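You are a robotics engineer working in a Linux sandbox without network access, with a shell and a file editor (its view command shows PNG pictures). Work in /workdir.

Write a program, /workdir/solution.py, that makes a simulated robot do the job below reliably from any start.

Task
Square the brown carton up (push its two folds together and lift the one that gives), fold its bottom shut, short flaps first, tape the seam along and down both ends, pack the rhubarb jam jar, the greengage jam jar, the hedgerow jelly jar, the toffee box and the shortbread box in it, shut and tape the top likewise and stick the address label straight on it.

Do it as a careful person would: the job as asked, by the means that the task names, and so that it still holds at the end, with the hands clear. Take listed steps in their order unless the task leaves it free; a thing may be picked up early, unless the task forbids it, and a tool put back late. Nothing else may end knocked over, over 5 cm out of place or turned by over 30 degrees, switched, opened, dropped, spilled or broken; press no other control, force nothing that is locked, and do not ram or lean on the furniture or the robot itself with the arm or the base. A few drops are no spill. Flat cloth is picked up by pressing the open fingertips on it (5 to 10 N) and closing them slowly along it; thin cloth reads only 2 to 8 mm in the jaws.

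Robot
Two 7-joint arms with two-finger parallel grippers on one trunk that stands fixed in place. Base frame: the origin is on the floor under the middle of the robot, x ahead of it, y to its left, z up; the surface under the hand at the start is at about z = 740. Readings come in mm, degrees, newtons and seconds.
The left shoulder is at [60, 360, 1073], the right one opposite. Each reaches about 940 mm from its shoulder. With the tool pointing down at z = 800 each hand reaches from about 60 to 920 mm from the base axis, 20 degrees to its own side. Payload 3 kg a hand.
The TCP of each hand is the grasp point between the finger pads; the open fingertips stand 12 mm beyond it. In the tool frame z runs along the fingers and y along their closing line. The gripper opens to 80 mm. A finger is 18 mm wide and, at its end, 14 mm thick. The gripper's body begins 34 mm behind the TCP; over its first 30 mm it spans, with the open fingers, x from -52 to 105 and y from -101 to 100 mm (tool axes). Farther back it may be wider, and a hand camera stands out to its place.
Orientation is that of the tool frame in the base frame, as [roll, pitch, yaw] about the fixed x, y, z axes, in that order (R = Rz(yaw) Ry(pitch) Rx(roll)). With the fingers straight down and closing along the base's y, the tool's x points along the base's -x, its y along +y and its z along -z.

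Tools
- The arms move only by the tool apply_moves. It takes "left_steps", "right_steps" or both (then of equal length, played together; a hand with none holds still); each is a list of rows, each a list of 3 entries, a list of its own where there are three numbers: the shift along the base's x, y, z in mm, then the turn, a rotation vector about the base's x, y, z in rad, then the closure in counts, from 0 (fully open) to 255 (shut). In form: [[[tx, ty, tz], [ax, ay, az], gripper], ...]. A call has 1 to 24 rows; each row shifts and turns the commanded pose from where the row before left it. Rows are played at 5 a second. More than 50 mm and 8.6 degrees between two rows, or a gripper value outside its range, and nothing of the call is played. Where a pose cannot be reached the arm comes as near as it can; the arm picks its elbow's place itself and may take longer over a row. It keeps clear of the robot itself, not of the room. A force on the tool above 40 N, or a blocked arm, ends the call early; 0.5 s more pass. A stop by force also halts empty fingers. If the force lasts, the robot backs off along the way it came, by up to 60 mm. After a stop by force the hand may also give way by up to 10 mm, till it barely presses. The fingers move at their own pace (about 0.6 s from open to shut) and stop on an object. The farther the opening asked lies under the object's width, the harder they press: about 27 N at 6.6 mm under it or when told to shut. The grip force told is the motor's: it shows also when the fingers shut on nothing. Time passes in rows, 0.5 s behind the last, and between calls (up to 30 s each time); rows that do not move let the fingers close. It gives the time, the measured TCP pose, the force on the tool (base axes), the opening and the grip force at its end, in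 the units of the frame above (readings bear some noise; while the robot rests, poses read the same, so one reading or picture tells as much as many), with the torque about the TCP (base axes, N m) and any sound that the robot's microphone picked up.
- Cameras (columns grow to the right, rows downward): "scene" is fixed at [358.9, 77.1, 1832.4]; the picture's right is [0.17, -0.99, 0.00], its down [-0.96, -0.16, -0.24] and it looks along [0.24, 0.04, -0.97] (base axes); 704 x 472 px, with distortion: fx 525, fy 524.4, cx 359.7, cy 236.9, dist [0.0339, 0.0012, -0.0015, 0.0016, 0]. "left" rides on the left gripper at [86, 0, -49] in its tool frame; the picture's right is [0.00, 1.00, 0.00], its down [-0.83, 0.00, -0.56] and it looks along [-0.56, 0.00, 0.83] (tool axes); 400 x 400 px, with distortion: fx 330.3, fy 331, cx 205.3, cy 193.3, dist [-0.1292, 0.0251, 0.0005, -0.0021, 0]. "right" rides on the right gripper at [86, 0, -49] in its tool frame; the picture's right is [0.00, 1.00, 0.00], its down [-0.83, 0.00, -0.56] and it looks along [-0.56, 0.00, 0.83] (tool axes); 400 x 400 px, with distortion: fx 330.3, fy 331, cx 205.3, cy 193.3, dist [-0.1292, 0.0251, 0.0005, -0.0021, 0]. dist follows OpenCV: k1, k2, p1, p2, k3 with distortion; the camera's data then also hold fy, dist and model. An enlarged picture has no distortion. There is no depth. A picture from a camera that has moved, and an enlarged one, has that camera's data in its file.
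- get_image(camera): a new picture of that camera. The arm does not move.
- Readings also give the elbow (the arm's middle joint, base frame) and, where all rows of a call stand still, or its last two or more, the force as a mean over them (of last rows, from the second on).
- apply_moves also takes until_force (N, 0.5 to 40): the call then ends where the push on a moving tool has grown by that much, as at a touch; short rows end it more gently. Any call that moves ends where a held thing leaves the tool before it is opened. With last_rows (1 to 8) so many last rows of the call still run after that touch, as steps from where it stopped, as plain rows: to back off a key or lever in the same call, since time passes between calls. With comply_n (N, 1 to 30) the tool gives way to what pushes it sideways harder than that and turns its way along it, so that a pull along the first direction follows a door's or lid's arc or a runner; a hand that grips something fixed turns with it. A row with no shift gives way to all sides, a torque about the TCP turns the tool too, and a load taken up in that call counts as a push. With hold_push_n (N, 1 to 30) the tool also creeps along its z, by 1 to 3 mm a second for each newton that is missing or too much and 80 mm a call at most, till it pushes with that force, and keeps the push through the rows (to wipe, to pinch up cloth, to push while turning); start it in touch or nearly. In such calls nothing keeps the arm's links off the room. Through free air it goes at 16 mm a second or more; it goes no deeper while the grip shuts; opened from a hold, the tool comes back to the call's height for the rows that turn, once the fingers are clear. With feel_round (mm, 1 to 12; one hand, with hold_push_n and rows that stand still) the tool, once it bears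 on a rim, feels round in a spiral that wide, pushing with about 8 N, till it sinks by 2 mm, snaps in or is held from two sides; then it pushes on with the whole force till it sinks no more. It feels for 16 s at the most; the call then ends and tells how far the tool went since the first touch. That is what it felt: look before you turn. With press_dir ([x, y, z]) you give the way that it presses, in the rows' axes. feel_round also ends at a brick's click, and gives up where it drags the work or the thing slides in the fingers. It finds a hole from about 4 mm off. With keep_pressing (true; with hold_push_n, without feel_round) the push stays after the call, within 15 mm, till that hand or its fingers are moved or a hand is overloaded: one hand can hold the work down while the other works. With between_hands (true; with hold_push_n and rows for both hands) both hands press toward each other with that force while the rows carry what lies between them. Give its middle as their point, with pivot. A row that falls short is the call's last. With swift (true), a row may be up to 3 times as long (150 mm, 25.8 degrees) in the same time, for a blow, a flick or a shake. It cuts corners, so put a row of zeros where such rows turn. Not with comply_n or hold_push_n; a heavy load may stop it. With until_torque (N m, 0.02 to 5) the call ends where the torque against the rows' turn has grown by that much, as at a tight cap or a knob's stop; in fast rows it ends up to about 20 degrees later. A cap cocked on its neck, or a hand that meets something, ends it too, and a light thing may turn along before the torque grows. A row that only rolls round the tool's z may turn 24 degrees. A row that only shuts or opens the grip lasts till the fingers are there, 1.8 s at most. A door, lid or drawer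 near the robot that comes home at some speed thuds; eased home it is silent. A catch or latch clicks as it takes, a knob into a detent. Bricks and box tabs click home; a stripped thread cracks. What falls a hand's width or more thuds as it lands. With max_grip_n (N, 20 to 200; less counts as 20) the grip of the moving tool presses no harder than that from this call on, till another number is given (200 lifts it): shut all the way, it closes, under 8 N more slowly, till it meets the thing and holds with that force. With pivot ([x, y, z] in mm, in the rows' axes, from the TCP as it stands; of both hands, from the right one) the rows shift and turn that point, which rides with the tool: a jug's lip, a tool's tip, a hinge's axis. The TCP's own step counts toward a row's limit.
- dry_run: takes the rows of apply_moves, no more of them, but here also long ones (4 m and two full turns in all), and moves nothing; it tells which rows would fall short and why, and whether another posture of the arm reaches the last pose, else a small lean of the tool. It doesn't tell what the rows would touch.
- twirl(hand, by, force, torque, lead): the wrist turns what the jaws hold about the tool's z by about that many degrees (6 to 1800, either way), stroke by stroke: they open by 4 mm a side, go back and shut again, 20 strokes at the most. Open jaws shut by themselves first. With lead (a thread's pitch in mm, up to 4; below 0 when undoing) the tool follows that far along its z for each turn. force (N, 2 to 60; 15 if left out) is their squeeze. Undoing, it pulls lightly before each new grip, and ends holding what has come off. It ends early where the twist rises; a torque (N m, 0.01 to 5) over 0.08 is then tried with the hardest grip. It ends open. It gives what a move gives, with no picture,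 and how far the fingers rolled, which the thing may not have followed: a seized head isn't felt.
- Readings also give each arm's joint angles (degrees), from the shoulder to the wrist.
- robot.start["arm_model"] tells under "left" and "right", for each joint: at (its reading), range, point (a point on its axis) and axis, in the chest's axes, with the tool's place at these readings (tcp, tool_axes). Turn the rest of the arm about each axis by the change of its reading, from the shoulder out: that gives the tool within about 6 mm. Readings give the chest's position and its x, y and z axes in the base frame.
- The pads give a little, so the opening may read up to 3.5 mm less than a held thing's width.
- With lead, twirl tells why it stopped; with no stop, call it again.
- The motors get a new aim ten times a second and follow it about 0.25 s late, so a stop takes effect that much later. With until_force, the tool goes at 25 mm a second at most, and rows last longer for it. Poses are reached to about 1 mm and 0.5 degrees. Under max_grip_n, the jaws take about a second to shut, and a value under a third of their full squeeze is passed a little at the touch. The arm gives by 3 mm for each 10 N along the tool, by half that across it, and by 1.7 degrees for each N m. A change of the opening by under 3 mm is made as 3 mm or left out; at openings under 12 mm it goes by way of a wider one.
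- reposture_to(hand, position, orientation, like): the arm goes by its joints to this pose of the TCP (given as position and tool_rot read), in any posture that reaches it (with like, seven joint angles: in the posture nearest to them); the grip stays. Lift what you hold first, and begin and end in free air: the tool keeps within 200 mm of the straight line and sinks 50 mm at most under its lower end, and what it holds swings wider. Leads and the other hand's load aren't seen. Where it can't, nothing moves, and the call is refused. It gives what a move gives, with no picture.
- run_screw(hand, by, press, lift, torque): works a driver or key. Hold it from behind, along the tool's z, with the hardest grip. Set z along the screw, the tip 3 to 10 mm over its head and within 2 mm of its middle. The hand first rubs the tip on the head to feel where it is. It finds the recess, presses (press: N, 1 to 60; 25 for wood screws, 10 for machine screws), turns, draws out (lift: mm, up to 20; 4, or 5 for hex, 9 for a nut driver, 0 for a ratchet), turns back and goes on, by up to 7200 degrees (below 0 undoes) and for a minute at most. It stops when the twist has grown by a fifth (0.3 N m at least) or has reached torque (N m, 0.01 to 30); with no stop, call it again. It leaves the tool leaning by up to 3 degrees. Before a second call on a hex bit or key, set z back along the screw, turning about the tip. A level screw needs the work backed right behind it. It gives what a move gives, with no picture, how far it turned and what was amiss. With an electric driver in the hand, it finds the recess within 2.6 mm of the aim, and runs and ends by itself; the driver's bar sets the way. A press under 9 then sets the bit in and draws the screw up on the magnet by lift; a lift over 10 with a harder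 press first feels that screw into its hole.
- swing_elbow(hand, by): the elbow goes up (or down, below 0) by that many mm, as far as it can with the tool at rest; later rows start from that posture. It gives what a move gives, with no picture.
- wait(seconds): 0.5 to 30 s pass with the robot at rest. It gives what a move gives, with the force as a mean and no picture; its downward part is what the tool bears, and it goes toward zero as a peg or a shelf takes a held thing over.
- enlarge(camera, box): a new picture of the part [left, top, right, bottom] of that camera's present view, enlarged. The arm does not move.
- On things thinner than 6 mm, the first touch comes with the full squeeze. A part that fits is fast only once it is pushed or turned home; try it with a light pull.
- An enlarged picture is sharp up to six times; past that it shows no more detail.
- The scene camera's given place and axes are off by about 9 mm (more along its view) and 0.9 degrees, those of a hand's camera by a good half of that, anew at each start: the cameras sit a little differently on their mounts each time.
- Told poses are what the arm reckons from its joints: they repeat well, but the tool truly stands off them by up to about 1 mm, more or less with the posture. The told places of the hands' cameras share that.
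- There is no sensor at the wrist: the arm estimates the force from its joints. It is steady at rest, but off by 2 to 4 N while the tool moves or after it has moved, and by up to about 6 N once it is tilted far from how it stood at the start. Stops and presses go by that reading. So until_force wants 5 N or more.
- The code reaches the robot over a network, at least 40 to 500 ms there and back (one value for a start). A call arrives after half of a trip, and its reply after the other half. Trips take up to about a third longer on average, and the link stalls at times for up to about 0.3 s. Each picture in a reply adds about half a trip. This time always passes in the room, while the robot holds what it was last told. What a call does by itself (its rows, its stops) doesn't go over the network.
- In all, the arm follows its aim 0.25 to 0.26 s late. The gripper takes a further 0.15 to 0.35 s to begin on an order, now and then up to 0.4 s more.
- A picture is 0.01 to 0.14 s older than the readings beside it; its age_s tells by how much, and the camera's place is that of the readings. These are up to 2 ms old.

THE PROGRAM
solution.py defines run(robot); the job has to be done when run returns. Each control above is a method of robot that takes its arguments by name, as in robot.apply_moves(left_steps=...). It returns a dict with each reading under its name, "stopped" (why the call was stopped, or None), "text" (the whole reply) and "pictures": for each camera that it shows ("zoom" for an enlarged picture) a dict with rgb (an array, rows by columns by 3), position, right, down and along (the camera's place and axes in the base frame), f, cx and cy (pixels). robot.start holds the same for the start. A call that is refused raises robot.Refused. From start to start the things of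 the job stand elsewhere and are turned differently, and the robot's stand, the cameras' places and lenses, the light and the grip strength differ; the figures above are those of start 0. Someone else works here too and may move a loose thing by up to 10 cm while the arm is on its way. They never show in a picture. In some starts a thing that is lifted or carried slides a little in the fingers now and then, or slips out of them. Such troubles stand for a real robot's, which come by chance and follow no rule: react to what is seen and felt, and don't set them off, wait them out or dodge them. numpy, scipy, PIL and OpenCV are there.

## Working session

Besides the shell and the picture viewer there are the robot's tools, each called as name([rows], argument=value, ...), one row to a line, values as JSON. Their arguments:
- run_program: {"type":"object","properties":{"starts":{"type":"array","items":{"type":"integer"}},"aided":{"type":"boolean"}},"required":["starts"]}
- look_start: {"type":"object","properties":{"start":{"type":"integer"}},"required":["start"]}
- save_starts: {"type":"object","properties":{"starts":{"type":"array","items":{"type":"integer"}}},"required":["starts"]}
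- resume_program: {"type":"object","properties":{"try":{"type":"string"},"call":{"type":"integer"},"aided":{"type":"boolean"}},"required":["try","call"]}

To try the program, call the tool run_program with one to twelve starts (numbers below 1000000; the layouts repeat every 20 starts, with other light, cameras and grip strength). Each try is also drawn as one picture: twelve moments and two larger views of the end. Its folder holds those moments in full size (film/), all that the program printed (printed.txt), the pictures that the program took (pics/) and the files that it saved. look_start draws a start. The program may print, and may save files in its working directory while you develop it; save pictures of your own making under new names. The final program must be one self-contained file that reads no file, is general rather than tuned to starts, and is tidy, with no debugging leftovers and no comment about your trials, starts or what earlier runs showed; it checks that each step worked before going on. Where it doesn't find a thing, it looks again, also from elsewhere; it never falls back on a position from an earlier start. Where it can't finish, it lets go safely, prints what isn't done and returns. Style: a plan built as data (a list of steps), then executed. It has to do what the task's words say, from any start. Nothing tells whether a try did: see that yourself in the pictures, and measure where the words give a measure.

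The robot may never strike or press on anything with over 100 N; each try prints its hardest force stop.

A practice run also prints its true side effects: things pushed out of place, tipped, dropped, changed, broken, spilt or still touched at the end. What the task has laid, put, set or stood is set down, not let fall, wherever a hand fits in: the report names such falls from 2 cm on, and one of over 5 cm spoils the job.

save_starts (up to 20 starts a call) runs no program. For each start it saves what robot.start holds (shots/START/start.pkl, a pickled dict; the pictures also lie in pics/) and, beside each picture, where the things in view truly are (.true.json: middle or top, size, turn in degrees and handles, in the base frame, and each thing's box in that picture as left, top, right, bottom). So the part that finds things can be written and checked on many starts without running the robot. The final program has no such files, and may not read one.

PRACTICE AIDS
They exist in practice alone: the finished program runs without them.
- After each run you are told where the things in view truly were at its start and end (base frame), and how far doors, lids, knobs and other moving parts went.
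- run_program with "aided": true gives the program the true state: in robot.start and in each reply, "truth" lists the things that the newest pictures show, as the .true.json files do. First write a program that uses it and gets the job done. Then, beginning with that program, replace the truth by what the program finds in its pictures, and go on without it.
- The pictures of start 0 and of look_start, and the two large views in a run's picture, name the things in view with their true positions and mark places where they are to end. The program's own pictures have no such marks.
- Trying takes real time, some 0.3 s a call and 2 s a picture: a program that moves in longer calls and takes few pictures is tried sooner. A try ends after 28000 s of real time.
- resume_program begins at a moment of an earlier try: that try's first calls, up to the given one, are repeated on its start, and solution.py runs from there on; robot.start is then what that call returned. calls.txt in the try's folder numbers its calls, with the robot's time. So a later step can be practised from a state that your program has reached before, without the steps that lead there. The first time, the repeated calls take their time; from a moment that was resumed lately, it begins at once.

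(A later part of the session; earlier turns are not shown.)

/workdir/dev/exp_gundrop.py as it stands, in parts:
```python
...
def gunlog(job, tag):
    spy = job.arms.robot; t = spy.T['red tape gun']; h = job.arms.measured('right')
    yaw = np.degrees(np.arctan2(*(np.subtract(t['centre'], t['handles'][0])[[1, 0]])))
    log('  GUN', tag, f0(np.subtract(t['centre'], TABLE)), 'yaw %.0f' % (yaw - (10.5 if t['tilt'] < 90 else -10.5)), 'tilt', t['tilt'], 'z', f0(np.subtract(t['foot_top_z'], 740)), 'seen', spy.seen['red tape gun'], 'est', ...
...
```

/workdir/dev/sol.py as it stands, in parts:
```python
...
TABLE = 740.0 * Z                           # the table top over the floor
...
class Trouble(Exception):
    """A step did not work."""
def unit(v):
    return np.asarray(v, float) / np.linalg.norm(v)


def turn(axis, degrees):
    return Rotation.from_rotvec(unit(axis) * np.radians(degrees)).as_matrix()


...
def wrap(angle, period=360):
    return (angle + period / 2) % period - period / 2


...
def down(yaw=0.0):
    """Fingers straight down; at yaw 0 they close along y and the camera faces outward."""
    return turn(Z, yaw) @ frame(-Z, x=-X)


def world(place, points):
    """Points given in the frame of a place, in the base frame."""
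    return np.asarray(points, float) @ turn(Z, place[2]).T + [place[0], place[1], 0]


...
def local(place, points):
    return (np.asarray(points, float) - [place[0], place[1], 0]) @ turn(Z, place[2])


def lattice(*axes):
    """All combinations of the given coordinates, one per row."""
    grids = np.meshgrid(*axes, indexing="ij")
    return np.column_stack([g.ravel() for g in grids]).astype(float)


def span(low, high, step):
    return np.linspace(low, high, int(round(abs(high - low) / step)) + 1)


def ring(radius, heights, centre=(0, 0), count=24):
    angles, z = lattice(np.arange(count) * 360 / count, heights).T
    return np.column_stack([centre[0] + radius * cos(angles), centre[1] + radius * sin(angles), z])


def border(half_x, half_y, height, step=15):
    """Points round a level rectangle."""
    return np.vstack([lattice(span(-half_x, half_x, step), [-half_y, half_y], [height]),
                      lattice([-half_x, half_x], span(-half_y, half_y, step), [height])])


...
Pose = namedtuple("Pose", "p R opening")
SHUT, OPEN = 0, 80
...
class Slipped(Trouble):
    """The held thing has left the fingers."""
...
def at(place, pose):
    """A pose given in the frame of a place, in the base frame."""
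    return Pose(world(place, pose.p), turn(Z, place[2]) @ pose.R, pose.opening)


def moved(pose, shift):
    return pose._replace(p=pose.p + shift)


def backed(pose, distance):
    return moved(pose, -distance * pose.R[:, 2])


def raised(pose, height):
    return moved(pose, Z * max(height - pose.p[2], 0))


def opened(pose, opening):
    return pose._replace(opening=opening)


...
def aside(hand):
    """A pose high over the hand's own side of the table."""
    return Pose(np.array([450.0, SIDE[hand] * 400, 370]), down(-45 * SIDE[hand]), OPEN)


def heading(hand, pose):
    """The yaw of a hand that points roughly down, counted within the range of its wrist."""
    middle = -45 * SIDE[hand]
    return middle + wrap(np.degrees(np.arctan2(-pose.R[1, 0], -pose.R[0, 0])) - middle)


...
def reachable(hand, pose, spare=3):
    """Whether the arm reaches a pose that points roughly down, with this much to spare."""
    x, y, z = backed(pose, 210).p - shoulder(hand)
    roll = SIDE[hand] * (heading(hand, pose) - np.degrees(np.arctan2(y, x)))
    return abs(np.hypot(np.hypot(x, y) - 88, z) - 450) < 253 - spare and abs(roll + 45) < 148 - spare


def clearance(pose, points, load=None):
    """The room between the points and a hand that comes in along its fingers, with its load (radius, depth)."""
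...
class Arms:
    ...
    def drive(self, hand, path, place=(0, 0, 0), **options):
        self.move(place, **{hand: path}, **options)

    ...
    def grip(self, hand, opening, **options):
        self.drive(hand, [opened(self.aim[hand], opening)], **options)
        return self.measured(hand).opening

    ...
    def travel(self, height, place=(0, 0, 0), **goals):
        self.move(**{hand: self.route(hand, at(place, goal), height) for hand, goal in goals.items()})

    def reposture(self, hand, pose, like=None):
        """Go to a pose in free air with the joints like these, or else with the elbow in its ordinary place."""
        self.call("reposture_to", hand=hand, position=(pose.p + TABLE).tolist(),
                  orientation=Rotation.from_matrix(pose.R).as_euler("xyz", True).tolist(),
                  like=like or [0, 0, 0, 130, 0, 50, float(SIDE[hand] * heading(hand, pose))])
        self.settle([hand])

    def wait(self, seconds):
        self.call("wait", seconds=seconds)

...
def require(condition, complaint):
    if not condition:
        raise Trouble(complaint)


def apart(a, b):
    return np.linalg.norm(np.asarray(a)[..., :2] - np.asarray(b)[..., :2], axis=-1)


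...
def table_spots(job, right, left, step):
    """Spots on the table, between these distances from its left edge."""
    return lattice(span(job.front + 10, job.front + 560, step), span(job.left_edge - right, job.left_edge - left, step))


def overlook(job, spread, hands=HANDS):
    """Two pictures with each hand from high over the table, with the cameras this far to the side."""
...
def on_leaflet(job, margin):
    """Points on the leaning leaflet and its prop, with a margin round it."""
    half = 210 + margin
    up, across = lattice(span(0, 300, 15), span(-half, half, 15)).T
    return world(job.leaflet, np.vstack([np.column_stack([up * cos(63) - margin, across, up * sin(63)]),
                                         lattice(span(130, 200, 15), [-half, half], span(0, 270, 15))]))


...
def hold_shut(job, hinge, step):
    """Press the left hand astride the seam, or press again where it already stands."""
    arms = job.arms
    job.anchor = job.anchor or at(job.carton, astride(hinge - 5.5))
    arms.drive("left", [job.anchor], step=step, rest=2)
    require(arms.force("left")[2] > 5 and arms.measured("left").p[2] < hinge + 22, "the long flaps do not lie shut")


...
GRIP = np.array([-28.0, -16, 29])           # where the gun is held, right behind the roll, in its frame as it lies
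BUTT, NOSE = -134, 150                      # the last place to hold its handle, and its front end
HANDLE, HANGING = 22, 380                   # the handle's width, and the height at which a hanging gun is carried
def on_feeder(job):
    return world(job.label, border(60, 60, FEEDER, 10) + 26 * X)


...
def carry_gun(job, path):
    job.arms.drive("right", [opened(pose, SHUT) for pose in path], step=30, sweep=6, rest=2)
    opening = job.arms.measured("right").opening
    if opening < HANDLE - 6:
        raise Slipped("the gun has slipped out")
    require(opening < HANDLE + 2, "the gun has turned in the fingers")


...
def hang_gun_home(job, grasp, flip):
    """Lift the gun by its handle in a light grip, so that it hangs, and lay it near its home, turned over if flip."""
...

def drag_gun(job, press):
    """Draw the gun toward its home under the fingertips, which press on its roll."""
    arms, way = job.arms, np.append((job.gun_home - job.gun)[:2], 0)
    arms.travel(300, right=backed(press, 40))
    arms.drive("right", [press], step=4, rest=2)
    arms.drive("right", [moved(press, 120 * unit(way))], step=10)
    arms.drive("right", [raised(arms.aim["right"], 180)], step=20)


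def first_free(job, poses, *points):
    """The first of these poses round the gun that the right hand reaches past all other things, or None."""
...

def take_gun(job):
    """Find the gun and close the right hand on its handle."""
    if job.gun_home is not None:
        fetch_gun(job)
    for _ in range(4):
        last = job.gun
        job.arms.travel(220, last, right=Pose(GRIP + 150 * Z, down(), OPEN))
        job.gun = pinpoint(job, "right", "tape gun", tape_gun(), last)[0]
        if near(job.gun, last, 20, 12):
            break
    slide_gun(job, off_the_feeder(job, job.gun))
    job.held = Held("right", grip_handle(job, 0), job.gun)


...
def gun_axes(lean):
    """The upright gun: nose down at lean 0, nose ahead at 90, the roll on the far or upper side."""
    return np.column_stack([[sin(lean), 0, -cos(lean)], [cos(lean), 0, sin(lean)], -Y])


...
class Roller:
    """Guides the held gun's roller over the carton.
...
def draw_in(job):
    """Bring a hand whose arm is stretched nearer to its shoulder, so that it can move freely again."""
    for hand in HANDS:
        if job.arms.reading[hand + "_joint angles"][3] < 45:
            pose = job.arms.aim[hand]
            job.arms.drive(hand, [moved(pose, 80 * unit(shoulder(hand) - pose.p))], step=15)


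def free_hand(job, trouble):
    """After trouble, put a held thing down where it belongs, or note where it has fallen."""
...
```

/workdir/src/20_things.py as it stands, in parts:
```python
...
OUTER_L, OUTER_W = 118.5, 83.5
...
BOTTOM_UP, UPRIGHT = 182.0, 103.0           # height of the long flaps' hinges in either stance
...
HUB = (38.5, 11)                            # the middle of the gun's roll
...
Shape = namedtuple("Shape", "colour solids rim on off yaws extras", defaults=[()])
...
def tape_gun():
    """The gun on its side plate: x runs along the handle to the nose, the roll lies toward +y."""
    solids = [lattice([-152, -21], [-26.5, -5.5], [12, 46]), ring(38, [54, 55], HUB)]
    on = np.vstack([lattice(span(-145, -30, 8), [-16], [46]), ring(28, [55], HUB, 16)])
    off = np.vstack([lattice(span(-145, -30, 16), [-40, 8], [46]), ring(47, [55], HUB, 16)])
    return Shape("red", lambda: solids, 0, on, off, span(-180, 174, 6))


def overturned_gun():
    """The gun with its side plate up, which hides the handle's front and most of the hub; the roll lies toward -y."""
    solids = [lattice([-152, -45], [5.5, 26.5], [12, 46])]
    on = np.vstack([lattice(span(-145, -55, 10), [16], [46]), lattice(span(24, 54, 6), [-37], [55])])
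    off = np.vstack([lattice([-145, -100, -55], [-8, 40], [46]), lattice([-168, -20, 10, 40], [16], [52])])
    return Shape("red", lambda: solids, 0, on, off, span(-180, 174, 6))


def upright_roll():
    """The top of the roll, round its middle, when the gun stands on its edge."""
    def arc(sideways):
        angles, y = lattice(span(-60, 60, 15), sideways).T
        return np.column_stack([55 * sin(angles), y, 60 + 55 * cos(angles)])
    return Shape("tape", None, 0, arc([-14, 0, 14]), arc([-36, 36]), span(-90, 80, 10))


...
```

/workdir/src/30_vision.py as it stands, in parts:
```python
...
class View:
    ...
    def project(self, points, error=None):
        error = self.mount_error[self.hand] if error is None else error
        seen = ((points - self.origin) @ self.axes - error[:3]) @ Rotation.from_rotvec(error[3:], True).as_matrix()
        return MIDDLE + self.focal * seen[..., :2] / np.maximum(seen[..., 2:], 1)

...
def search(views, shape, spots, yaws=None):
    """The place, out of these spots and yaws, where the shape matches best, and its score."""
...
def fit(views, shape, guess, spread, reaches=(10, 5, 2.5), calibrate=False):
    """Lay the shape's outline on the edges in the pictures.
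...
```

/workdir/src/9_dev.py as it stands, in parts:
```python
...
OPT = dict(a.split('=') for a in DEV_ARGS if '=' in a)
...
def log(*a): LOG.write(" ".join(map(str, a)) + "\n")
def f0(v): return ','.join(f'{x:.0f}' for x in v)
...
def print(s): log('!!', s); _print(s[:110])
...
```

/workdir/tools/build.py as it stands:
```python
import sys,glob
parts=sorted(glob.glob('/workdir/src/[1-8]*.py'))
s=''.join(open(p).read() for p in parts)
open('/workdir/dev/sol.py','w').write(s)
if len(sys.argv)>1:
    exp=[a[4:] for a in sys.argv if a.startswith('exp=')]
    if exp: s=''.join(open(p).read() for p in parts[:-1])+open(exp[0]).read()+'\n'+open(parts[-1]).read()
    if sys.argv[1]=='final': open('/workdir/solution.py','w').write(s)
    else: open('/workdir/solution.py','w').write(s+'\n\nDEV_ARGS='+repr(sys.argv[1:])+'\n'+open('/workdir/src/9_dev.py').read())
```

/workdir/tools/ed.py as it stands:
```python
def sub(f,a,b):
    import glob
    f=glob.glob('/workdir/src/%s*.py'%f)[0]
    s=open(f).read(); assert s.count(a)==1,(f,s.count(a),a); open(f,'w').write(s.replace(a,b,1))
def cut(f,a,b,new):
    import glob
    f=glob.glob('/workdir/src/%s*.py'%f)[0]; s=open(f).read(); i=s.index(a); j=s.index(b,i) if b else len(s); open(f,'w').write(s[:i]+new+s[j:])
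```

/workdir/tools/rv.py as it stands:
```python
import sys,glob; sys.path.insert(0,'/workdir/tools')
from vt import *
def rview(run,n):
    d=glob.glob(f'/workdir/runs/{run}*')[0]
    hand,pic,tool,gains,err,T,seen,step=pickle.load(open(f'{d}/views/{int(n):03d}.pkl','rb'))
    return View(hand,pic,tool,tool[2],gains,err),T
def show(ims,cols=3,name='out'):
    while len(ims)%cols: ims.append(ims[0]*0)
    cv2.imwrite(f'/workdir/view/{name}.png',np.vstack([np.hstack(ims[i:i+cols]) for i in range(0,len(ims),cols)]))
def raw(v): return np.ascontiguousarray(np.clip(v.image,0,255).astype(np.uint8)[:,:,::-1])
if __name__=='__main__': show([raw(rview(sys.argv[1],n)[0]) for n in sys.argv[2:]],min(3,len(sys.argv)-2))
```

View /workdir/view/out.png

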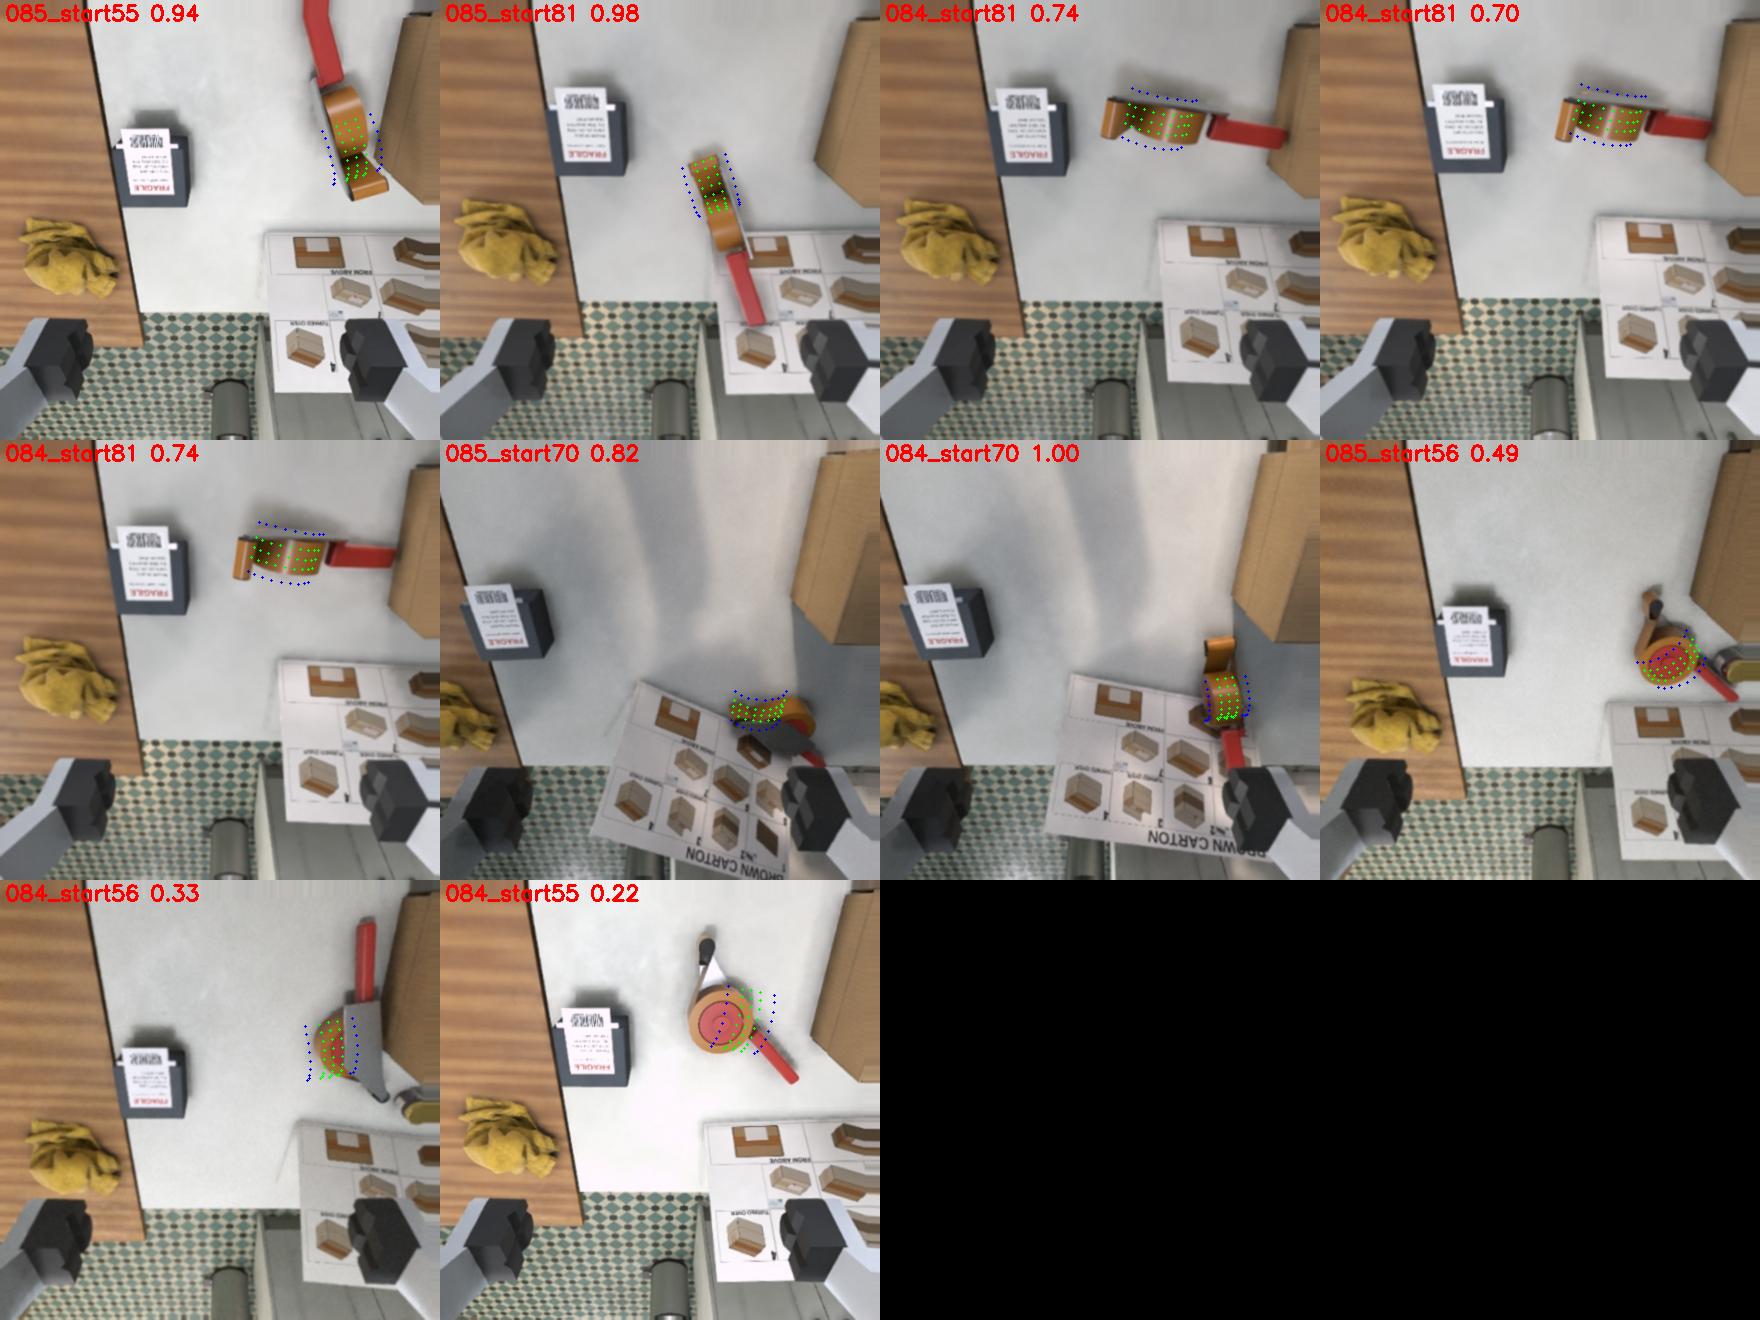

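```bash
cd /workdir; cat > /tmp/e3.py <<'EOF'
import sys; sys.path.insert(0,'/workdir/tools')
from ed import *
sub('20','''def upright_roll():''','''def gun_handle():
    """The handle alone, round its middle, whichever of its sides is up."""
    on, off = lattice(span(-56, 56, 8), [0], [40]), lattice(span(-56, 56, 16), [-34, 34], [40])
    return Shape("red", None, 0, on, off, span(-90, 84, 6))


def upright_roll():''')
cut('70','def drag_gun(job, press):','def take_gun(job):','''def first_free(job, poses, height, *points):
    """The first of these poses round the gun that the right hand reaches from this height past all things, or None."""
    carton = [border(OUTER_L + 5, OUTER_W + 10, level) for level in (20, BOTTOM_UP)]
    left_hand = [ring(120, [300], job.anchor.p)] if job.anchor else []
    points = np.vstack([on_leaflet(job, 10), on_feeder(job), world(job.carton, np.vstack(carton)), *left_hand, *points])
    return next((pose for pose in (at(job.gun, pose) for pose in poses) if clearance(pose, points) > 3
                 and reachable("right", pose) and reachable("right", raised(pose, height))), None)


def drag_gun(job, spot, opening, way):
    """Press the fingertips on the gun's roll at this spot of its frame, and draw them along the way."""
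    arms = job.arms
    press = first_free(job, [Pose(spot, down(yaw) @ turn(Y, tilt), opening)
                             for tilt in (0, 12, -12, 20, -20) for yaw in span(0, 345, 15)], 220)
    require(press, "the tape gun lies where it cannot be taken")
    arms.drive("right", [raised(arms.aim["right"], 330)])
    arms.travel(220, right=backed(press, 50))
    with contextlib.suppress(Touched):
        arms.drive("right", [press], until_force=6)
    press = moved(arms.aim["right"], -3 * Z)
    arms.drive("right", [press, moved(press, way)], step=8)
    arms.drive("right", [raised(arms.aim["right"], 220)], step=20)


def tip_gun_over(job, views, spots):
    """Draw the top of a gun that stands on its edge sideways, away from the carton, till it lies down."""
    handle = search(views, gun_handle(), spots)[0]
    job.gun, score = search(views, upright_roll(), spots[apart(spots, handle) < 135])
    require(score > 0.5, "the tape gun is not to be found")
    across = turn(Z, job.gun[2]) @ Y
    drag_gun(job, 105 * Z, 8, 70 * across * np.sign(across[:2] @ (job.gun - job.carton)[:2]))


def fetch_gun(job):
    """Find the gun after a mishap, and bring it back near its home with the proper side up."""
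    shapes = {1: tape_gun(), -1: overturned_gun()}
    for _ in range(6):
        views, spots = overlook(job, 250, ["right"]), table_spots(job, 1000, 350, 8)
        guess, score, face = max(((*search(views, shape, spots), face) for face, shape in shapes.items()),
                                 key=lambda found: found[1])
        if score < 0.87:
            tip_gun_over(job, views, spots)
            continue
        job.gun = fit(views, shapes[face], guess, [10, 10, 8])[0]
        if (face > 0 and apart(job.gun, job.gun_home) < 110 and abs(wrap(job.gun[2] - job.gun_home[2])) < 30
                and first_free(job, [Pose(GRIP + 17 * Z, down(), OPEN)], 220)):
            return
        hub = np.array([HUB[0], face * HUB[1], 62])
        grasp = first_free(job, [Pose(np.array([x, face * GRIP[1], GRIP[2]]), down(yaw) @ turn(Y, tilt), 50)
                                 for x in (BUTT, -100, -66) for tilt in (0, 20, -20) for yaw in (0, 180)],
                           HANGING, world(job.gun, ring(55, [58], hub)))
        if grasp:
            hang_gun_home(job, grasp, face < 0 and local(job.gun, grasp.p)[0] < BUTT + 1)
        else:
            drag_gun(job, hub, 40, 120 * unit((job.gun_home - job.gun) * [1, 1, 0]))
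    raise Trouble("the tape gun does not come back to its place")


''')
EOF
python3 /tmp/e3.py; python3 tools/build.py; cat > /tmp/t2.py <<'EOF'
import sys; sys.path.insert(0,'/workdir/tools')
from rv import *
import time
ims=[]
for r,ns in (('085_start55',(177,179)),('085_start81',(202,204)),('084_start81',(205,207)),('084_start81',(212,214)),('084_start81',(219,221)),('084_start70',(208,210))):
    vs=[rview(r,n) for n in ns]; T=vs[-1][1]['red tape gun']; vs=[v[0] for v in vs]
    spots=lattice(span(300,900,8),span(-500,150,8)); sh=upright_roll()
    h,hs=search(vs,gun_handle(),spots)
    g,s=search(vs,sh,spots[apart(spots,h)<135]); print(r,T['centre'],T['yaw'],T['tilt'],h,'%.2f'%hs,g,'%.2f'%s)
    im=raw(vs[1])
    for pts,c in ((sh.on,(0,255,0)),(sh.off,(255,0,0))):
        for p in vs[1].project(world(g,pts)): cv2.circle(im,(int(p[0]),int(p[1])),1,c,-1)
    for p in vs[1].project(world(h,gun_handle().on)): cv2.circle(im,(int(p[0]),int(p[1])),1,(255,255,0),-1)
    cv2.putText(im,f'{r} {s:.2f}',(5,20),0,0.7,(0,0,255),2); ims.append(im)
show(ims,3)
EOF
rm -f view/out.png; python3 /tmp/t2.py; grep -n "DRAG" -B12 -A3 runs/084_start55/log.txt | cut -c1-220 | head -30
```

```text
085_start55 [582.0, -199.0, 769.0] 2.0 0 [468.  -98.8  12. ] 1.00 [572.  -58.6  20. ] 0.89
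085_start81 [665.0, -135.0, 1037.0] 10.0 95 [892.  -82.7  12. ] 1.00 [ 772.  -138.9   20. ] 0.33
084_start81 [553.0, -161.0, 893.0] -45.0 90 [588.  -18.5 -90. ] 1.00 [ 556.  -146.9  -90. ] 0.65
084_start81 [568.0, -107.0, 789.0] -101.0 90 [580.  -26.5 -84. ] 0.90 [ 556.  -154.9   80. ] 0.70
084_start81 [552.0, -115.0, 789.0] -96.0 90 [556.  -26.5 -84. ] 0.93 [ 548.  -154.9   80. ] 0.61
084_start70 [648.0, -286.0, 1058.0] 0.0 90 [852.  -26.5  12. ] 0.63 [828.  -10.5  10. ] 1.00
224-194 free_hand:1925 appl |r 722,-120,413 F1,0,4 w28 q-13,27,21,95,85,80,42 (542,192,871 y179.0 t90) Bb90 Bw92 Fb90 Lb90 Rb90 Rw88  
225-195 free_hand:1926 repo |r 555,-216,330 F0,1,0 w28 q-1,-6,17,125,2,60,12 (542,192,871 y179.0 t90) Bb90 Bw92 Fb90 Lb90 Rb90 Rw88  
226-196 set_down:599 appl |r 554,-217,30 F1,1,0 w0g25 q5,29,10,132,-14,20,24 (542,192,871 y179.0 t90) Bb90 Bw92 Fb90 Lb90 Rb90 Rw88  
227-197 release_gun:1446 appl |r 548,-217,180 F-0,0,-1 w80 q0,7,16,135,-3,38,16 (542,192,871 y179.0 t90) Bb90 Bw92 Fb90 Lb90 Rb90 Rw88  
228-198 free_hand:1933 appl |r 548,-217,180 F-0,0,-0 w80 q0,7,16,135,-3,38,16 (542,192,871 y179.0 t90) Bb90 Bw92 Fb90 Lb90 Rb90 Rw88  
229-199 free_hand:1934 appl |r 548,-217,200 F1,-0,-1 w80 q0,4,16,135,-2,41,15 (542,192,871 y179.0 t90) Bb90 Bw92 Fb90 Lb90 Rb90 Rw88  
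230-200 overlook:674 appl |r 422,-251,584 F0,1,-0 w80 q-0,-14,11,94,7,121,13 (542,192,871 y179.0 t90) Bb90 Bw92 Fb90 Lb90 Rb90 Rw88  
231-202 overlook:674 appl |r 521,-250,535 F0,-1,0 w80 q-0,-11,12,100,3,96,11 (542,192,871 y179.0 t90) Bb90 Bw92 Fb90 Lb90 Rb90 Rw88  
232-  GUN overlook 635,-164,319 yaw 10 tilt 90 z 201,436 seen 188 est [ 582.  -199.2    2.3]
233-   search 31 [ 682.  -18. -132.] 1.00
234-   search 15 [ 662.   12. -138.] 1.00
235-   fit red [ 682.  -18. -132.] -> [ 688.8  -13.2 -135.4] [76 75]
236:  DRAG 89.55095341284843
237-   moved red tape gun 635,-164,1059 -> 687,-17,769 t0 seen 188
238-204 drag_gun:1507 appl |r 669,-57,102 F0,-1,1 w40 q9,39,18,101,-0,37,-67 (542,192,871 y179.0 t90) Bb90 Bw92 Fb90 Lb90 Rb90 Rw88  
239-205 drag_gun:1508 appl |r 670,-50,68 F-2,-4,12 w40 q10,44,17,99,-1,34,-66 (542,192,871 y179.0 t90) Bb90 Bw92 Fb90 Rb90 Rw88  
```

View /workdir/view/out.png

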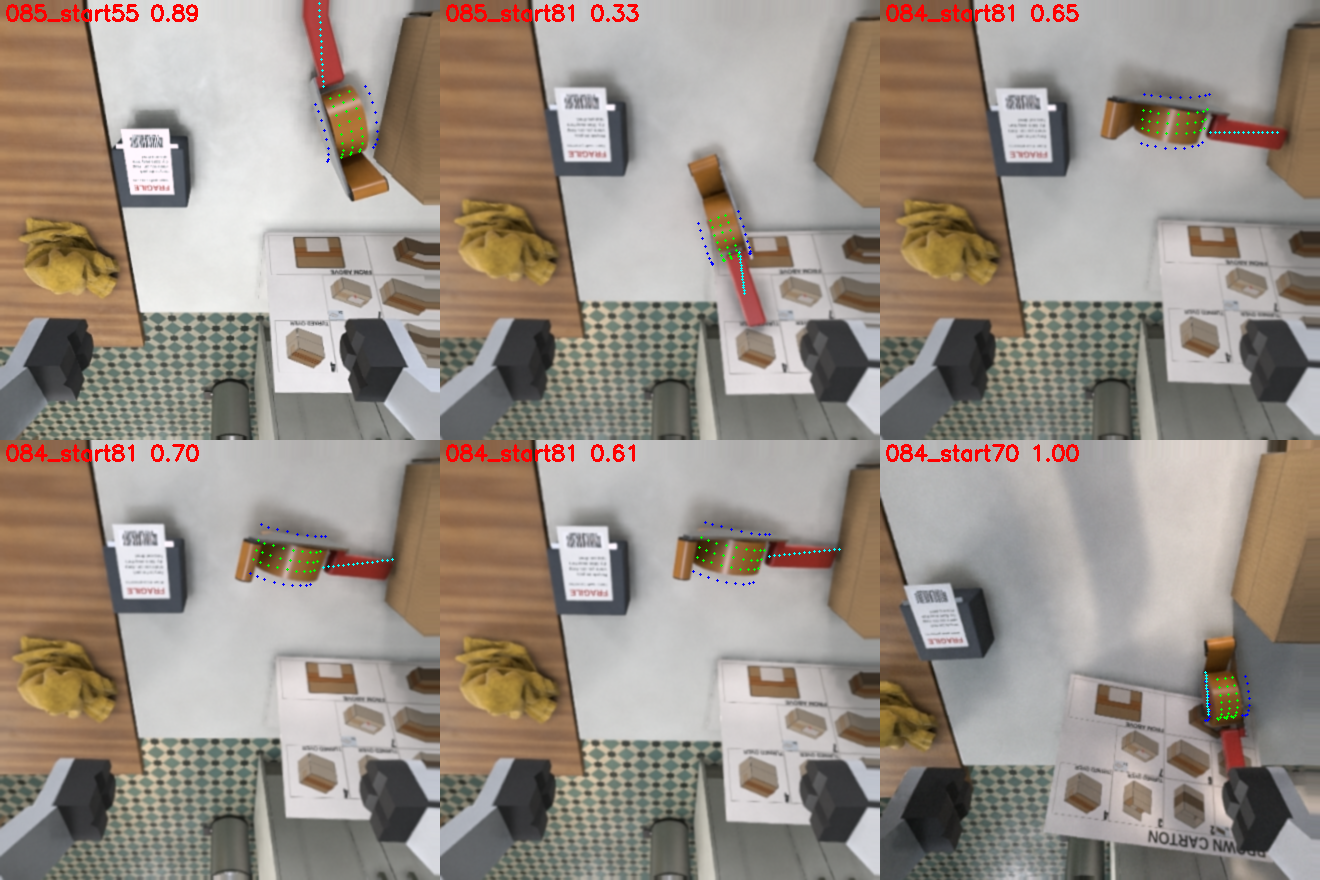

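```bash
cd /workdir; cat src/60_carton.py
```

```text
# ------------------------------------------------------------------ shaping and turning the carton

CREASE_TIME = 30                            # how long a fold is held so that it takes a set
FOLD_FORCE = 32                             # how hard the flat carton's folds are pushed together
ARM_STIFFNESS = 2.4                         # sideways, in N per mm


def slide_carton(job, attempt):
    """Drag the flat carton under the fingertips of both hands to where both folds can be reached."""
    arms = job.arms

    def pad(side, press):
        return Pose(np.array([0, 125 * side, 23.2 - 1.2 * side - press]), down(-90 * side), OPEN)

    for _ in range(4):
        locate_carton(job, flat_carton())
        job.carton[2] = wrap(job.carton[2], 180)
        if near(job.carton, job.squaring_spot, 10, 3):
            return
        arms.travel(200, job.carton, **{hand: pad(SIDE[hand], -25) for hand in HANDS})
        arms.both(job.carton, pad, [4.5], step=7, rest=2)
        off_the_gun = job.carton + [0, np.clip(job.squaring_spot[1] - job.carton[1], 0, 25), 0]
        places = [off_the_gun + (job.squaring_spot - off_the_gun) * k for k in span(0, 1, 0.25)]
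        arms.move((0, 0, 0), *([at(place, pad(SIDE[hand], 4.5)) for place in places] for hand in HANDS), step=10, sweep=2)
        job.carton = job.squaring_spot.copy()
    raise Trouble("the flat carton does not slide to its spot")


def fence(y, z, lean=0):
    """The left fingertips, spread along the fold, with their inner edge at y, z."""
    R = frame([0, -sin(lean), -cos(lean)], x=Y)
    return Pose([0, y, z] - R @ [-9, 0, 12], R, 55)


def hook(y, z, lean=11):
    """The right hand's outer fingertip at y, z; the inner one rides on top of the carton."""
    R = turn(X, lean) @ down()
    return Pose([0, y, z] - R @ [0, -40, 12], R, OPEN)


def on_folds(side, angle, squeeze):
    """The left hand at the lower left fold, or the right one at the upper right fold, as the walls rise."""
    squeeze -= CARD * sin(angle)
    lean = np.interp(angle, [25, 80], [0, 35])
    if side > 0:
        return fence(115 - squeeze, 1 + 18 * sin(lean), lean)
    return hook(-115 - 160 * cos(angle) + squeeze, 160 * sin(angle) - 1.9)


def break_open(job, wall):
    """Push the flat carton's two folds together and lift the right one as it gives; returns the walls' angle."""
    arms, angles = job.arms, (2, 3, 4, 6, 8, 10, 13, 16, 20, 25, 30, 36)

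    def pinch():
        return (arms.force("left")[1] - arms.force("right")[1]) / 2

    def lifting(side, angle):
        return on_folds(side, angle, depth * np.interp(angle, [10, 16, 30], [1, 0.55, 0.22]))

    arms.travel(200, wall, left=fence(127, 100), right=hook(-287, 100))
    arms.move(wall, [fence(123, 30), fence(123, 3.5)], [hook(-284, 30), hook(-284, 6.2)], step=10, until_force=15)
    arms.move(wall, [fence(123, 1), fence(106, 1)], [hook(-284, 3.7), hook(-266, 3.7)], step=5, rest=3)
    require(pinch() > 10, "the fingers have missed the folds")
    depth = 9 + (FOLD_FORCE - pinch()) / ARM_STIFFNESS
    for _ in range(6):
        arms.both(wall, lifting, (2, 2, *angles), step=10, rest=3)
        if pinch() < 13:
            return angles[-1]
        arms.both(wall, lifting, angles[::-1], step=10)
    raise Trouble("neither fold gives")


def raise_walls(job, wall, angle):
    """With both hands at the folds, bring the short walls up to square and leave the right hand pressing on top."""
    arms = job.arms
    arms.both(wall, lambda side, angle: on_folds(side, angle, 3), np.linspace(angle, 86, 8), step=10)
    clear = moved(on_folds(1, 86, 3), 10 * Z)
    arms.drive("left", [clear], wall, step=5)
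    job.carton = np.array([wall[0], job.squaring_spot[1], wall[2]])
    arms.move(job.carton, [clear], [on_folds(-1, 86, 3)], step=8)
    arms.drive("right", [hook(-OUTER_L - 160 * cos(89), 146)], job.carton, step=4)
    arms.drive("left", [fence(135, 30, 35), fence(175, 140, 35), fence(260, 260)], job.carton)


def overbend(job):
    """Drag the upper wall well past square, let the folds set there and bring it back."""
    def on_top(angle, gap):
        return hook(5 - OUTER_L - 160 * cos(angle), 7 + 160 * sin(angle) + gap, 0)

    arms = job.arms
    arms.drive("right", [on_top(angle, np.interp(angle, [100, 125], [-5, -2])) for angle in span(93, 129, 6)],
               job.carton, step=8, sweep=2)
    arms.wait(CREASE_TIME)
    arms.drive("right", [on_top(angle, -1) for angle in span(129, 80, 7)] + [on_top(80, 15)], job.carton, step=8)


def wall_angle(job):
    """Find the lying carton and tell how far its short walls stand up."""
    return locate_carton(job, *map(lying_tube, (82, 58, 34, 5)))[0]


def square_up(job, attempt):
    """Open the flat or half collapsed carton and set its folds square."""
    arms, angle = job.arms, 0
    if attempt:
        arms.move(**{hand: [moved(arms.aim[hand], 25 * SIDE[hand] * Y)] for hand in HANDS}, step=6)
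        angle = wall_angle(job)
    if angle < 18:
        if attempt:
            job.carton = beside(job.carton, -80)
            slide_carton(job, 0)
        wall = beside(job.carton, 80)
        angle = break_open(job, wall)
    else:
        wall = job.carton
        arms.travel(260, wall, **{hand: moved(on_folds(SIDE[hand], angle, -15), 60 * Z) for hand in HANDS})
        arms.both(wall, lambda side, squeeze: on_folds(side, angle, squeeze), [-15], step=8)
    raise_walls(job, wall, angle)
    overbend(job)
    angle = wall_angle(job)
    require(angle > 76, "the carton does not stay square")
    job.carton = beside(job.carton, -0.7 * HALF_W * cos(angle))


def turn_over(job, sweep, outside, squeeze, opening, offset, leans, reach):
    """Squeeze the carton between the fingertips of both hands, turn it about y and set it down.

    outside is half its size between the hands, offset the height of the touch over the turning
    axis, and reach its extent from that axis: ahead, below and above.
    """
    arms = job.arms

    def press(side, state):
        angle, half, lift = state
        rolled, lean = turn(Y, angle), np.interp(angle, [0, sweep], leans)
        height = reach[0] * abs(sin(angle)) + max(reach[1] * cos(angle), -reach[2] * cos(angle))
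        closing = side * rolled @ X
        R = turn(closing, -lean) @ frame(-side * Y, y=closing)
        touch = Z * (height + lift) + rolled @ [0, side * (half + 9 * abs(sin(lean))), offset]
        return Pose(touch - 12 * R[:, 2], R, opening)

    ready = {hand: Pose(np.array([0, SIDE[hand] * (outside + 80), 320.0]), down(-90 * SIDE[hand]), opening)
             for hand in HANDS}
    arms.travel(320, job.carton, **ready)
    wide, tight = outside + 16, outside - squeeze
    arms.both(job.carton, press, [(0, wide + 10, 130), (0, wide, 20)])
    arms.both(job.carton, press, [(0, wide, 0), (0, tight, 0)], step=5, rest=3)
    arms.both(job.carton, press, [(0, tight, 15)], step=5, rest=1)
    arms.both(job.carton, press, [(angle, tight, 15) for angle in span(15, sweep, 15)])
    arms.both(job.carton, press, [(sweep, tight, 0)], step=5, rest=2)
    arms.both(job.carton, press, [(sweep, outside + 4, 0), (sweep, outside + 6, 20)], step=8)
    arms.both(job.carton, press, [(sweep, wide, 60), (sweep, wide + 25, 170)])
    arms.move(job.carton, *([opened(ready[hand], OPEN)] for hand in HANDS))


def expect_flaps(job, hinge, angles, complaint, tolerance=20, hands=HANDS):
    """Find the standing carton and check that its flaps stand at about these angles."""
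    shape = standing_carton(hinge, angles)

    def match(flap, change):
        solids = shape.solids(*(angles + change * np.eye(4)[flap]))
        return card_coverage(job.views, [world(job.carton, solid) for solid in solids]) - 6 * abs(change)

    def proper():
        changes = [max(span(-120, 120, 5), key=lambda change: match(flap, change)) for flap in range(4)]
        return np.abs(np.minimum(np.add(angles, changes), 90) - angles).max() <= tolerance

    locate_carton(job, shape, hands=hands, proper=proper, complaint=complaint)


def stand_bottom_up(job, attempt):
    """Stand the open tube on its far end, so that the bottom flaps point up."""
    if attempt:
        locate_carton(job, lying_tube(85))
    turn_over(job, 90, OUTER_L, 4.5, 50, 35, (-10, 0), (TUBE, OUTER_W, OUTER_W))
    job.carton[2] += 90
    expect_flaps(job, BOTTOM_UP, (0, 0, 0, 0), "the carton does not stand open on its end")


def on_flap(out, half, hinge, angle, reach, face=1):
    """A point on a flap's outer (1) or inner (-1) face, and the normal of that face."""
    normal = face * (out * cos(angle) + Z * sin(angle))
    return out * half + Z * hinge + reach * (Z * cos(angle) - out * sin(angle)) + normal * CARD / 2, normal


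def flap_pose(out, half, hinge, angle, reach, lean, face=1, shift=0):
    """Both fingertips on a flap, spread along its hinge, the hand leaning outward."""
    point, normal = on_flap(out, half, hinge, angle, reach, face)
    along = np.cross(Z, out)
    R = turn(along, lean) @ frame(-Z, x=out)
    return Pose(point + along * shift + normal * 9 * abs(normal @ R[:, 0]) - 12 * R[:, 2], R, OPEN)


def fold_short_bottom_flaps(job, attempt):
    """Both hands bend the short flaps far in at once, so that the light carton stays put."""
    arms = job.arms

    def pushing(side, angle):
        R = turn(Y, 10 * side) @ down(-90)
        point = on_flap(side * X, HALF_L, BOTTOM_UP - SHORT_DROP, angle, 48)[0] - 30 * Y
        return Pose(point - R @ [0, -54 * side, 12], R, OPEN)

    arms.travel(330, job.carton, **{hand: moved(pushing(SIDE[hand], -15), 70 * Z) for hand in HANDS})
    arms.both(job.carton, pushing, [-15, *span(0, 130, 13)], step=10)
    arms.wait(CREASE_TIME)
    arms.both(job.carton, pushing, [110, 90, 70, 50], step=10)
    expect_flaps(job, BOTTOM_UP, (85, 85, 0, 0), "the short bottom flaps do not stay folded")


def swing_carton(job, attempt):
    """Take the carton by one long flap and slide it round till the seam runs away from the robot."""
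    arms = job.arms
    pinch = Pose(np.array([0, -HALF_W, BOTTOM_UP + 66]), down(-180), 40)
    arms.travel(360, left=at(job.carton, moved(pinch, 60 * Z)), right=aside("right"))
    arms.drive("left", [pinch], job.carton, until_force=10)
    require(arms.grip("left", SHUT) < 8, "the flap is not between the fingers")
    places = [job.carton + (job.taping_spot - job.carton) * k for k in span(0, 1, 1 / 8)]
    arms.drive("left", [at(place, opened(pinch, SHUT)) for place in places], step=15, sweep=4)
    arms.grip("left", 40)
    job.carton = job.taping_spot.copy()
    expect_flaps(job, BOTTOM_UP, (85, 85, 0, 0), "the flaps have sprung open")
    require(near(job.carton, job.taping_spot, 12, 5), "the carton is not on its spot")


def astride(height, x=-85, opening=50):
    """The left fingertips on both long flaps, one on either side of the seam, the camera toward the nearer end."""
    return Pose(np.array([x, 0, height + 12.0]), down(0 if x < 0 else -180), opening)


def hold_shut(job, hinge, step):
    """Press the left hand astride the seam, or press again where it already stands."""
    arms = job.arms
    job.anchor = job.anchor or at(job.carton, astride(hinge - 5.5))
    arms.drive("left", [job.anchor], step=step, rest=2)
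    require(arms.force("left")[2] > 5 and arms.measured("left").p[2] < hinge + 22, "the long flaps do not lie shut")


def fold_long_bottom_flaps(job, attempt):
    """Crease both long flaps down over the short ones and keep them shut with the left hand."""
    arms = job.arms

    def pushing(side, angle):
        return flap_pose(side * Y, HALF_W, BOTTOM_UP, angle, 58, 27)

    arms.travel(340, job.carton, **{hand: moved(pushing(SIDE[hand], -20), 70 * Z) for hand in HANDS})
    arms.both(job.carton, pushing, [-20, *span(0, 88, 15)], step=10)
    arms.wait(CREASE_TIME)
    arms.both(job.carton, pushing, [70, 50, 30], step=10)
    arms.move(job.carton, [moved(pushing(1, 30), [0, 30, 70])], [moved(pushing(-1, 30), [0, -60, 70])])
    arms.travel(BOTTOM_UP + 110, job.carton, left=astride(BOTTOM_UP + 65),
                right=Pose(np.array([0, -300, 330.0]), down(70), OPEN))
    hold_shut(job, BOTTOM_UP, 6)


def turn_upright(job, attempt):
    turn_over(job, 180, OUTER_W, 6.5, OPEN, -28, (-12, 12), (OUTER_L, TUBE, 53))
    expect_flaps(job, UPRIGHT, (0, 0, 0, 0), "the carton does not stand upright and open")


def spread_flaps(job, attempt):
    """Bend all four top flaps outward, two opposite ones at a time, to make room for the hand."""
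    arms = job.arms

    def long(side, angle):
        return flap_pose(side * Y, HALF_W, UPRIGHT, angle, 60, np.interp(-angle, [90, 141], [8, 15]), face=-1)

    def short(side, angle):
        return flap_pose(side * X, HALF_L, UPRIGHT - SHORT_DROP, angle, 60, 3 if side > 0 else 8, face=-1)

    arms.travel(260, job.carton, **{hand: moved(long(SIDE[hand], 12), 60 * Z) for hand in HANDS})
    arms.both(job.carton, long, [12, *span(0, -141, 14)], step=12)
    arms.wait(CREASE_TIME)
    arms.both(job.carton, long, [-120, -100, -80, -60], step=12)
    arms.travel(280, job.carton, left=Pose(np.array([135, 140, 280.0]), down(-135), OPEN),
                right=Pose(np.array([-115, -140, 280.0]), down(45), OPEN))
    arms.move(job.carton, *([moved(short(SIDE[hand], 15), 110 * Z), moved(short(SIDE[hand], 15), 30 * Z)]
                            for hand in HANDS))
    arms.both(job.carton, short, [*span(15, -60, 15), -40, -20, 0], step=12)
    arms.travel(280, job.carton, left=Pose(np.array([70, 200, 300.0]), down(-100), OPEN),
                right=Pose(np.array([-90, -200, 300.0]), down(45), OPEN))
    expect_flaps(job, UPRIGHT, SPREAD_FLAPS, "the top flaps do not stay spread", 15)
    arms.reposture("right", aside("right"))
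    job.packing = True


def fold_short_top_flaps(job, attempt):
    """The left hand hooks each short flap in; the weight of the goods keeps the carton in place."""
    arms = job.arms
    expect_flaps(job, UPRIGHT, SPREAD_FLAPS, "the top flaps are not as they were left", 25)
    for out in (X, -X):
        def hooking(angle):
            point = on_flap(out, HALF_L, UPRIGHT - SHORT_DROP, angle, np.interp(angle, [0, 60, 108], [68, 58, 42]))[0]
            return Pose(point - out * np.interp(angle, [85, 95], [40, 54]) + 12 * Z, down(-90), OPEN)

        arms.travel(240, job.carton, left=moved(hooking(-44), 50 * Z), right=Pose(np.array([-60, -330, 300.0]), down(80), OPEN))
        arms.drive("left", [hooking(angle) for angle in (-44, *span(-30, 90, 15), 100, 110)], job.carton, step=12)
        arms.wait(CREASE_TIME)
        arms.drive("left", [hooking(angle) for angle in (90, 70, 50)], job.carton, step=20)
    expect_flaps(job, UPRIGHT, (65, 65, -84, -84), "the short top flaps do not stay folded")


def fold_long_top_flaps(job, attempt):
    """Fold the right flap over the held short ones, then the left flap, and keep both shut with the left hand."""
    arms, carton = job.arms, job.carton

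    def lifting(side, angle):
        lean = np.interp(angle, [-80, -20], [45, 30] if side > 0 else [40, 50])
        return flap_pose(side * Y, HALF_W, UPRIGHT, angle, np.interp(angle, [-60, 0], [68, 58]), lean, shift=-40 * side)

    def under(side):
        start = lifting(side, -99)
        return [moved(start, [0, 28 * side, 110]), moved(start, [0, 28 * side, 0]), start]

    def closing(angle):
        point = on_flap(Y, HALF_W, UPRIGHT, angle, np.interp(angle, [45, 90], [55, 42]))[0]
        return Pose(point + [-85, -40, 12], down(), OPEN)

    hold = Pose(np.array([0, 45, UPRIGHT + 7.5]), down(-90), OPEN)
    arms.travel(240, carton, left=moved(hold, 50 * Z), right=under(-1)[0])
    arms.move(carton, [hold], under(-1)[1:2], step=10, rest=2)
    arms.drive("right", [lifting(-1, angle) for angle in (-99, *span(-90, 60, 15))], carton, step=12)
    arms.move(carton, [moved(hold, [0, 20, 64]), *under(1)], [lifting(-1, angle) for angle in (60, 75, 94)], step=20)
    arms.drive("left", [lifting(1, angle) for angle in span(-90, 90, 15)], carton, step=12)
    arms.drive("left", [*(lifting(1, angle) for angle in (60, 30, 0)), moved(lifting(1, 0), [0, 60, 40]),
                        moved(closing(0), [0, 100, 45]), moved(closing(0), 45 * Z), closing(0)], carton, step=20)
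    arms.drive("left", [closing(angle) for angle in span(0, 90, 15)], carton, step=10, rest=2)
    arms.grip("left", 50)
    hold_shut(job, UPRIGHT, 3)
    arms.drive("right", [moved(lifting(-1, 90), [0, -30, 80]), Pose(np.array([-30, -300, 310.0]), down(90), OPEN)], carton)
```

```bash
cd /workdir; cat > /tmp/e4.py <<'EOF'
import sys; sys.path.insert(0,'/workdir/tools')
from ed import *
sub('70','''    job.gun, score = search(views, upright_roll(), spots[apart(spots, handle) < 135])
    require(score > 0.5, "the tape gun is not to be found")
''','''    rolls = [search(views, upright_roll(), spots[apart(spots, handle) < reach]) for reach in (135, 170)]
    require(rolls[-1][1] > 0.5, "the tape gun is not to be found")
    job.gun = next(place for place, score in rolls if score > 0.5)
''')
sub('70','''    take_gun(job)
    carton, roller = job.carton, Roller(job, top)
''','''    take_gun(job)
    if attempt:
        hold_shut(job, hinge, 4)
    carton, roller = job.carton, Roller(job, top)
''')
EOF
python3 /tmp/e4.py
cat > dev/exp_gundrop2.py <<'EOF'
def gunlog(job, tag):
    spy = job.arms.robot; t = spy.T['red tape gun']
    yaw = np.degrees(np.arctan2(*(np.subtract(t['centre'], t['handles'][0])[[1, 0]])))
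    log('  GUN', tag, f0(np.subtract(t['centre'], TABLE)), 'yaw %.0f' % (yaw - (10.5 if t['tilt'] < 90 else -10.5)), 'tilt', t['tilt'], 'z', f0(np.subtract(t['foot_top_z'], 740)), 'seen', spy.seen['red tape gun'], 'est', job.gun)
_hang, _drag, _search = hang_gun_home, drag_gun, search
def hang_gun_home(job, grasp, flip): log('  HANG', local(job.gun, grasp.p), heading('right', grasp), flip); _hang(job, grasp, flip); gunlog(job, 'hung')
def drag_gun(job, *a): log('  DRAG', job.gun, *a); _drag(job, *a); gunlog(job, 'dragged')
def search(views, shape, spots, yaws=None):
    r = _search(views, shape, spots, yaws)
    if shape.colour == 'tape' or shape.colour == 'red' and len(spots) > 3000: log('   search', shape.colour, len(shape.on), r[0], '%.2f' % r[1])
    return r
def drop_trial(job, cutrow):
    arms, top = job.arms, BOTTOM_UP
    take_gun(job)
    carton = job.carton
    lifted = moved(arms.aim["right"], 100 * Z)
    if cutrow == 0:
        low = Pose(raised(lifted, 125).p + [-30, 0, 0], gun_axes(90) @ down(), SHUT)
        try:
            carry_gun(job, [lifted, raised(low, 220), low]); arms.grip('right', 60); arms.wait(1.5); arms.drive('right', [moved(arms.aim['right'], -60 * Y)]); e = Slipped('edge')
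        except Trouble as t: e = t
        log('  DROP edge', e); return free_hand(job, e)
    path = [lifted, Pose(raised(lifted, 280).p + 30 * Y, gun_axes(90) @ down(), SHUT),
                    at(carton, Pose(np.array([160, -225, top + 200]), gun_axes(20) @ down(), SHUT))]
    play, n = arms.play, [0]
    def cutplay(tracks, options):
        tr = tracks['right']; k = cutrow - n[0]; n[0] += len(tr) - 1
        if k >= len(tr) - 1: return play(tracks, options)
        tr = tr[:k + 1] + [opened(p, 28) for p in tr[k + 1:k + 4]]
        play({'right': tr}, options); arms.play = play; arms.grip('right', 45); arms.wait(1.5); arms.grip('right', SHUT)
        raise Slipped('dropped for the test')
    arms.play = cutplay
    try: carry_gun(job, path); raise Trouble('not dropped')
    except Trouble as e:
        del arms.play; log('  DROP', cutrow, f0(arms.aim['right'].p), e)
        free_hand(job, e)
def square_up(job, attempt):
    arms = job.arms; rng = np.random.default_rng(int(abs(job.gun[0] * 1000)) + int(OPT.get('seed', 0)))
    arms.travel(300, left=aside('left')); arms.reposture('right', aside('right'))
    rows = [int(r) for r in OPT['rows'].split(',')] if 'rows' in OPT else [r for k in rng.integers(5, 17, 3) for r in (0, k)]
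    for row in rows:
        for _ in range(3):
            try: drop_trial(job, row); break
            except Trouble as e:
                log('!!', e); draw_in(job)
                if job.held: free_hand(job, e)
        else: raise StopIteration
    fetch_gun(job)
    raise StopIteration
EOF
python3 tools/build.py tries=3 exp=dev/exp_gundrop2.py; python3 -m pyflakes dev/sol.py 2>&1 | head
```

```text
python3.13: No module named pyflakes
```

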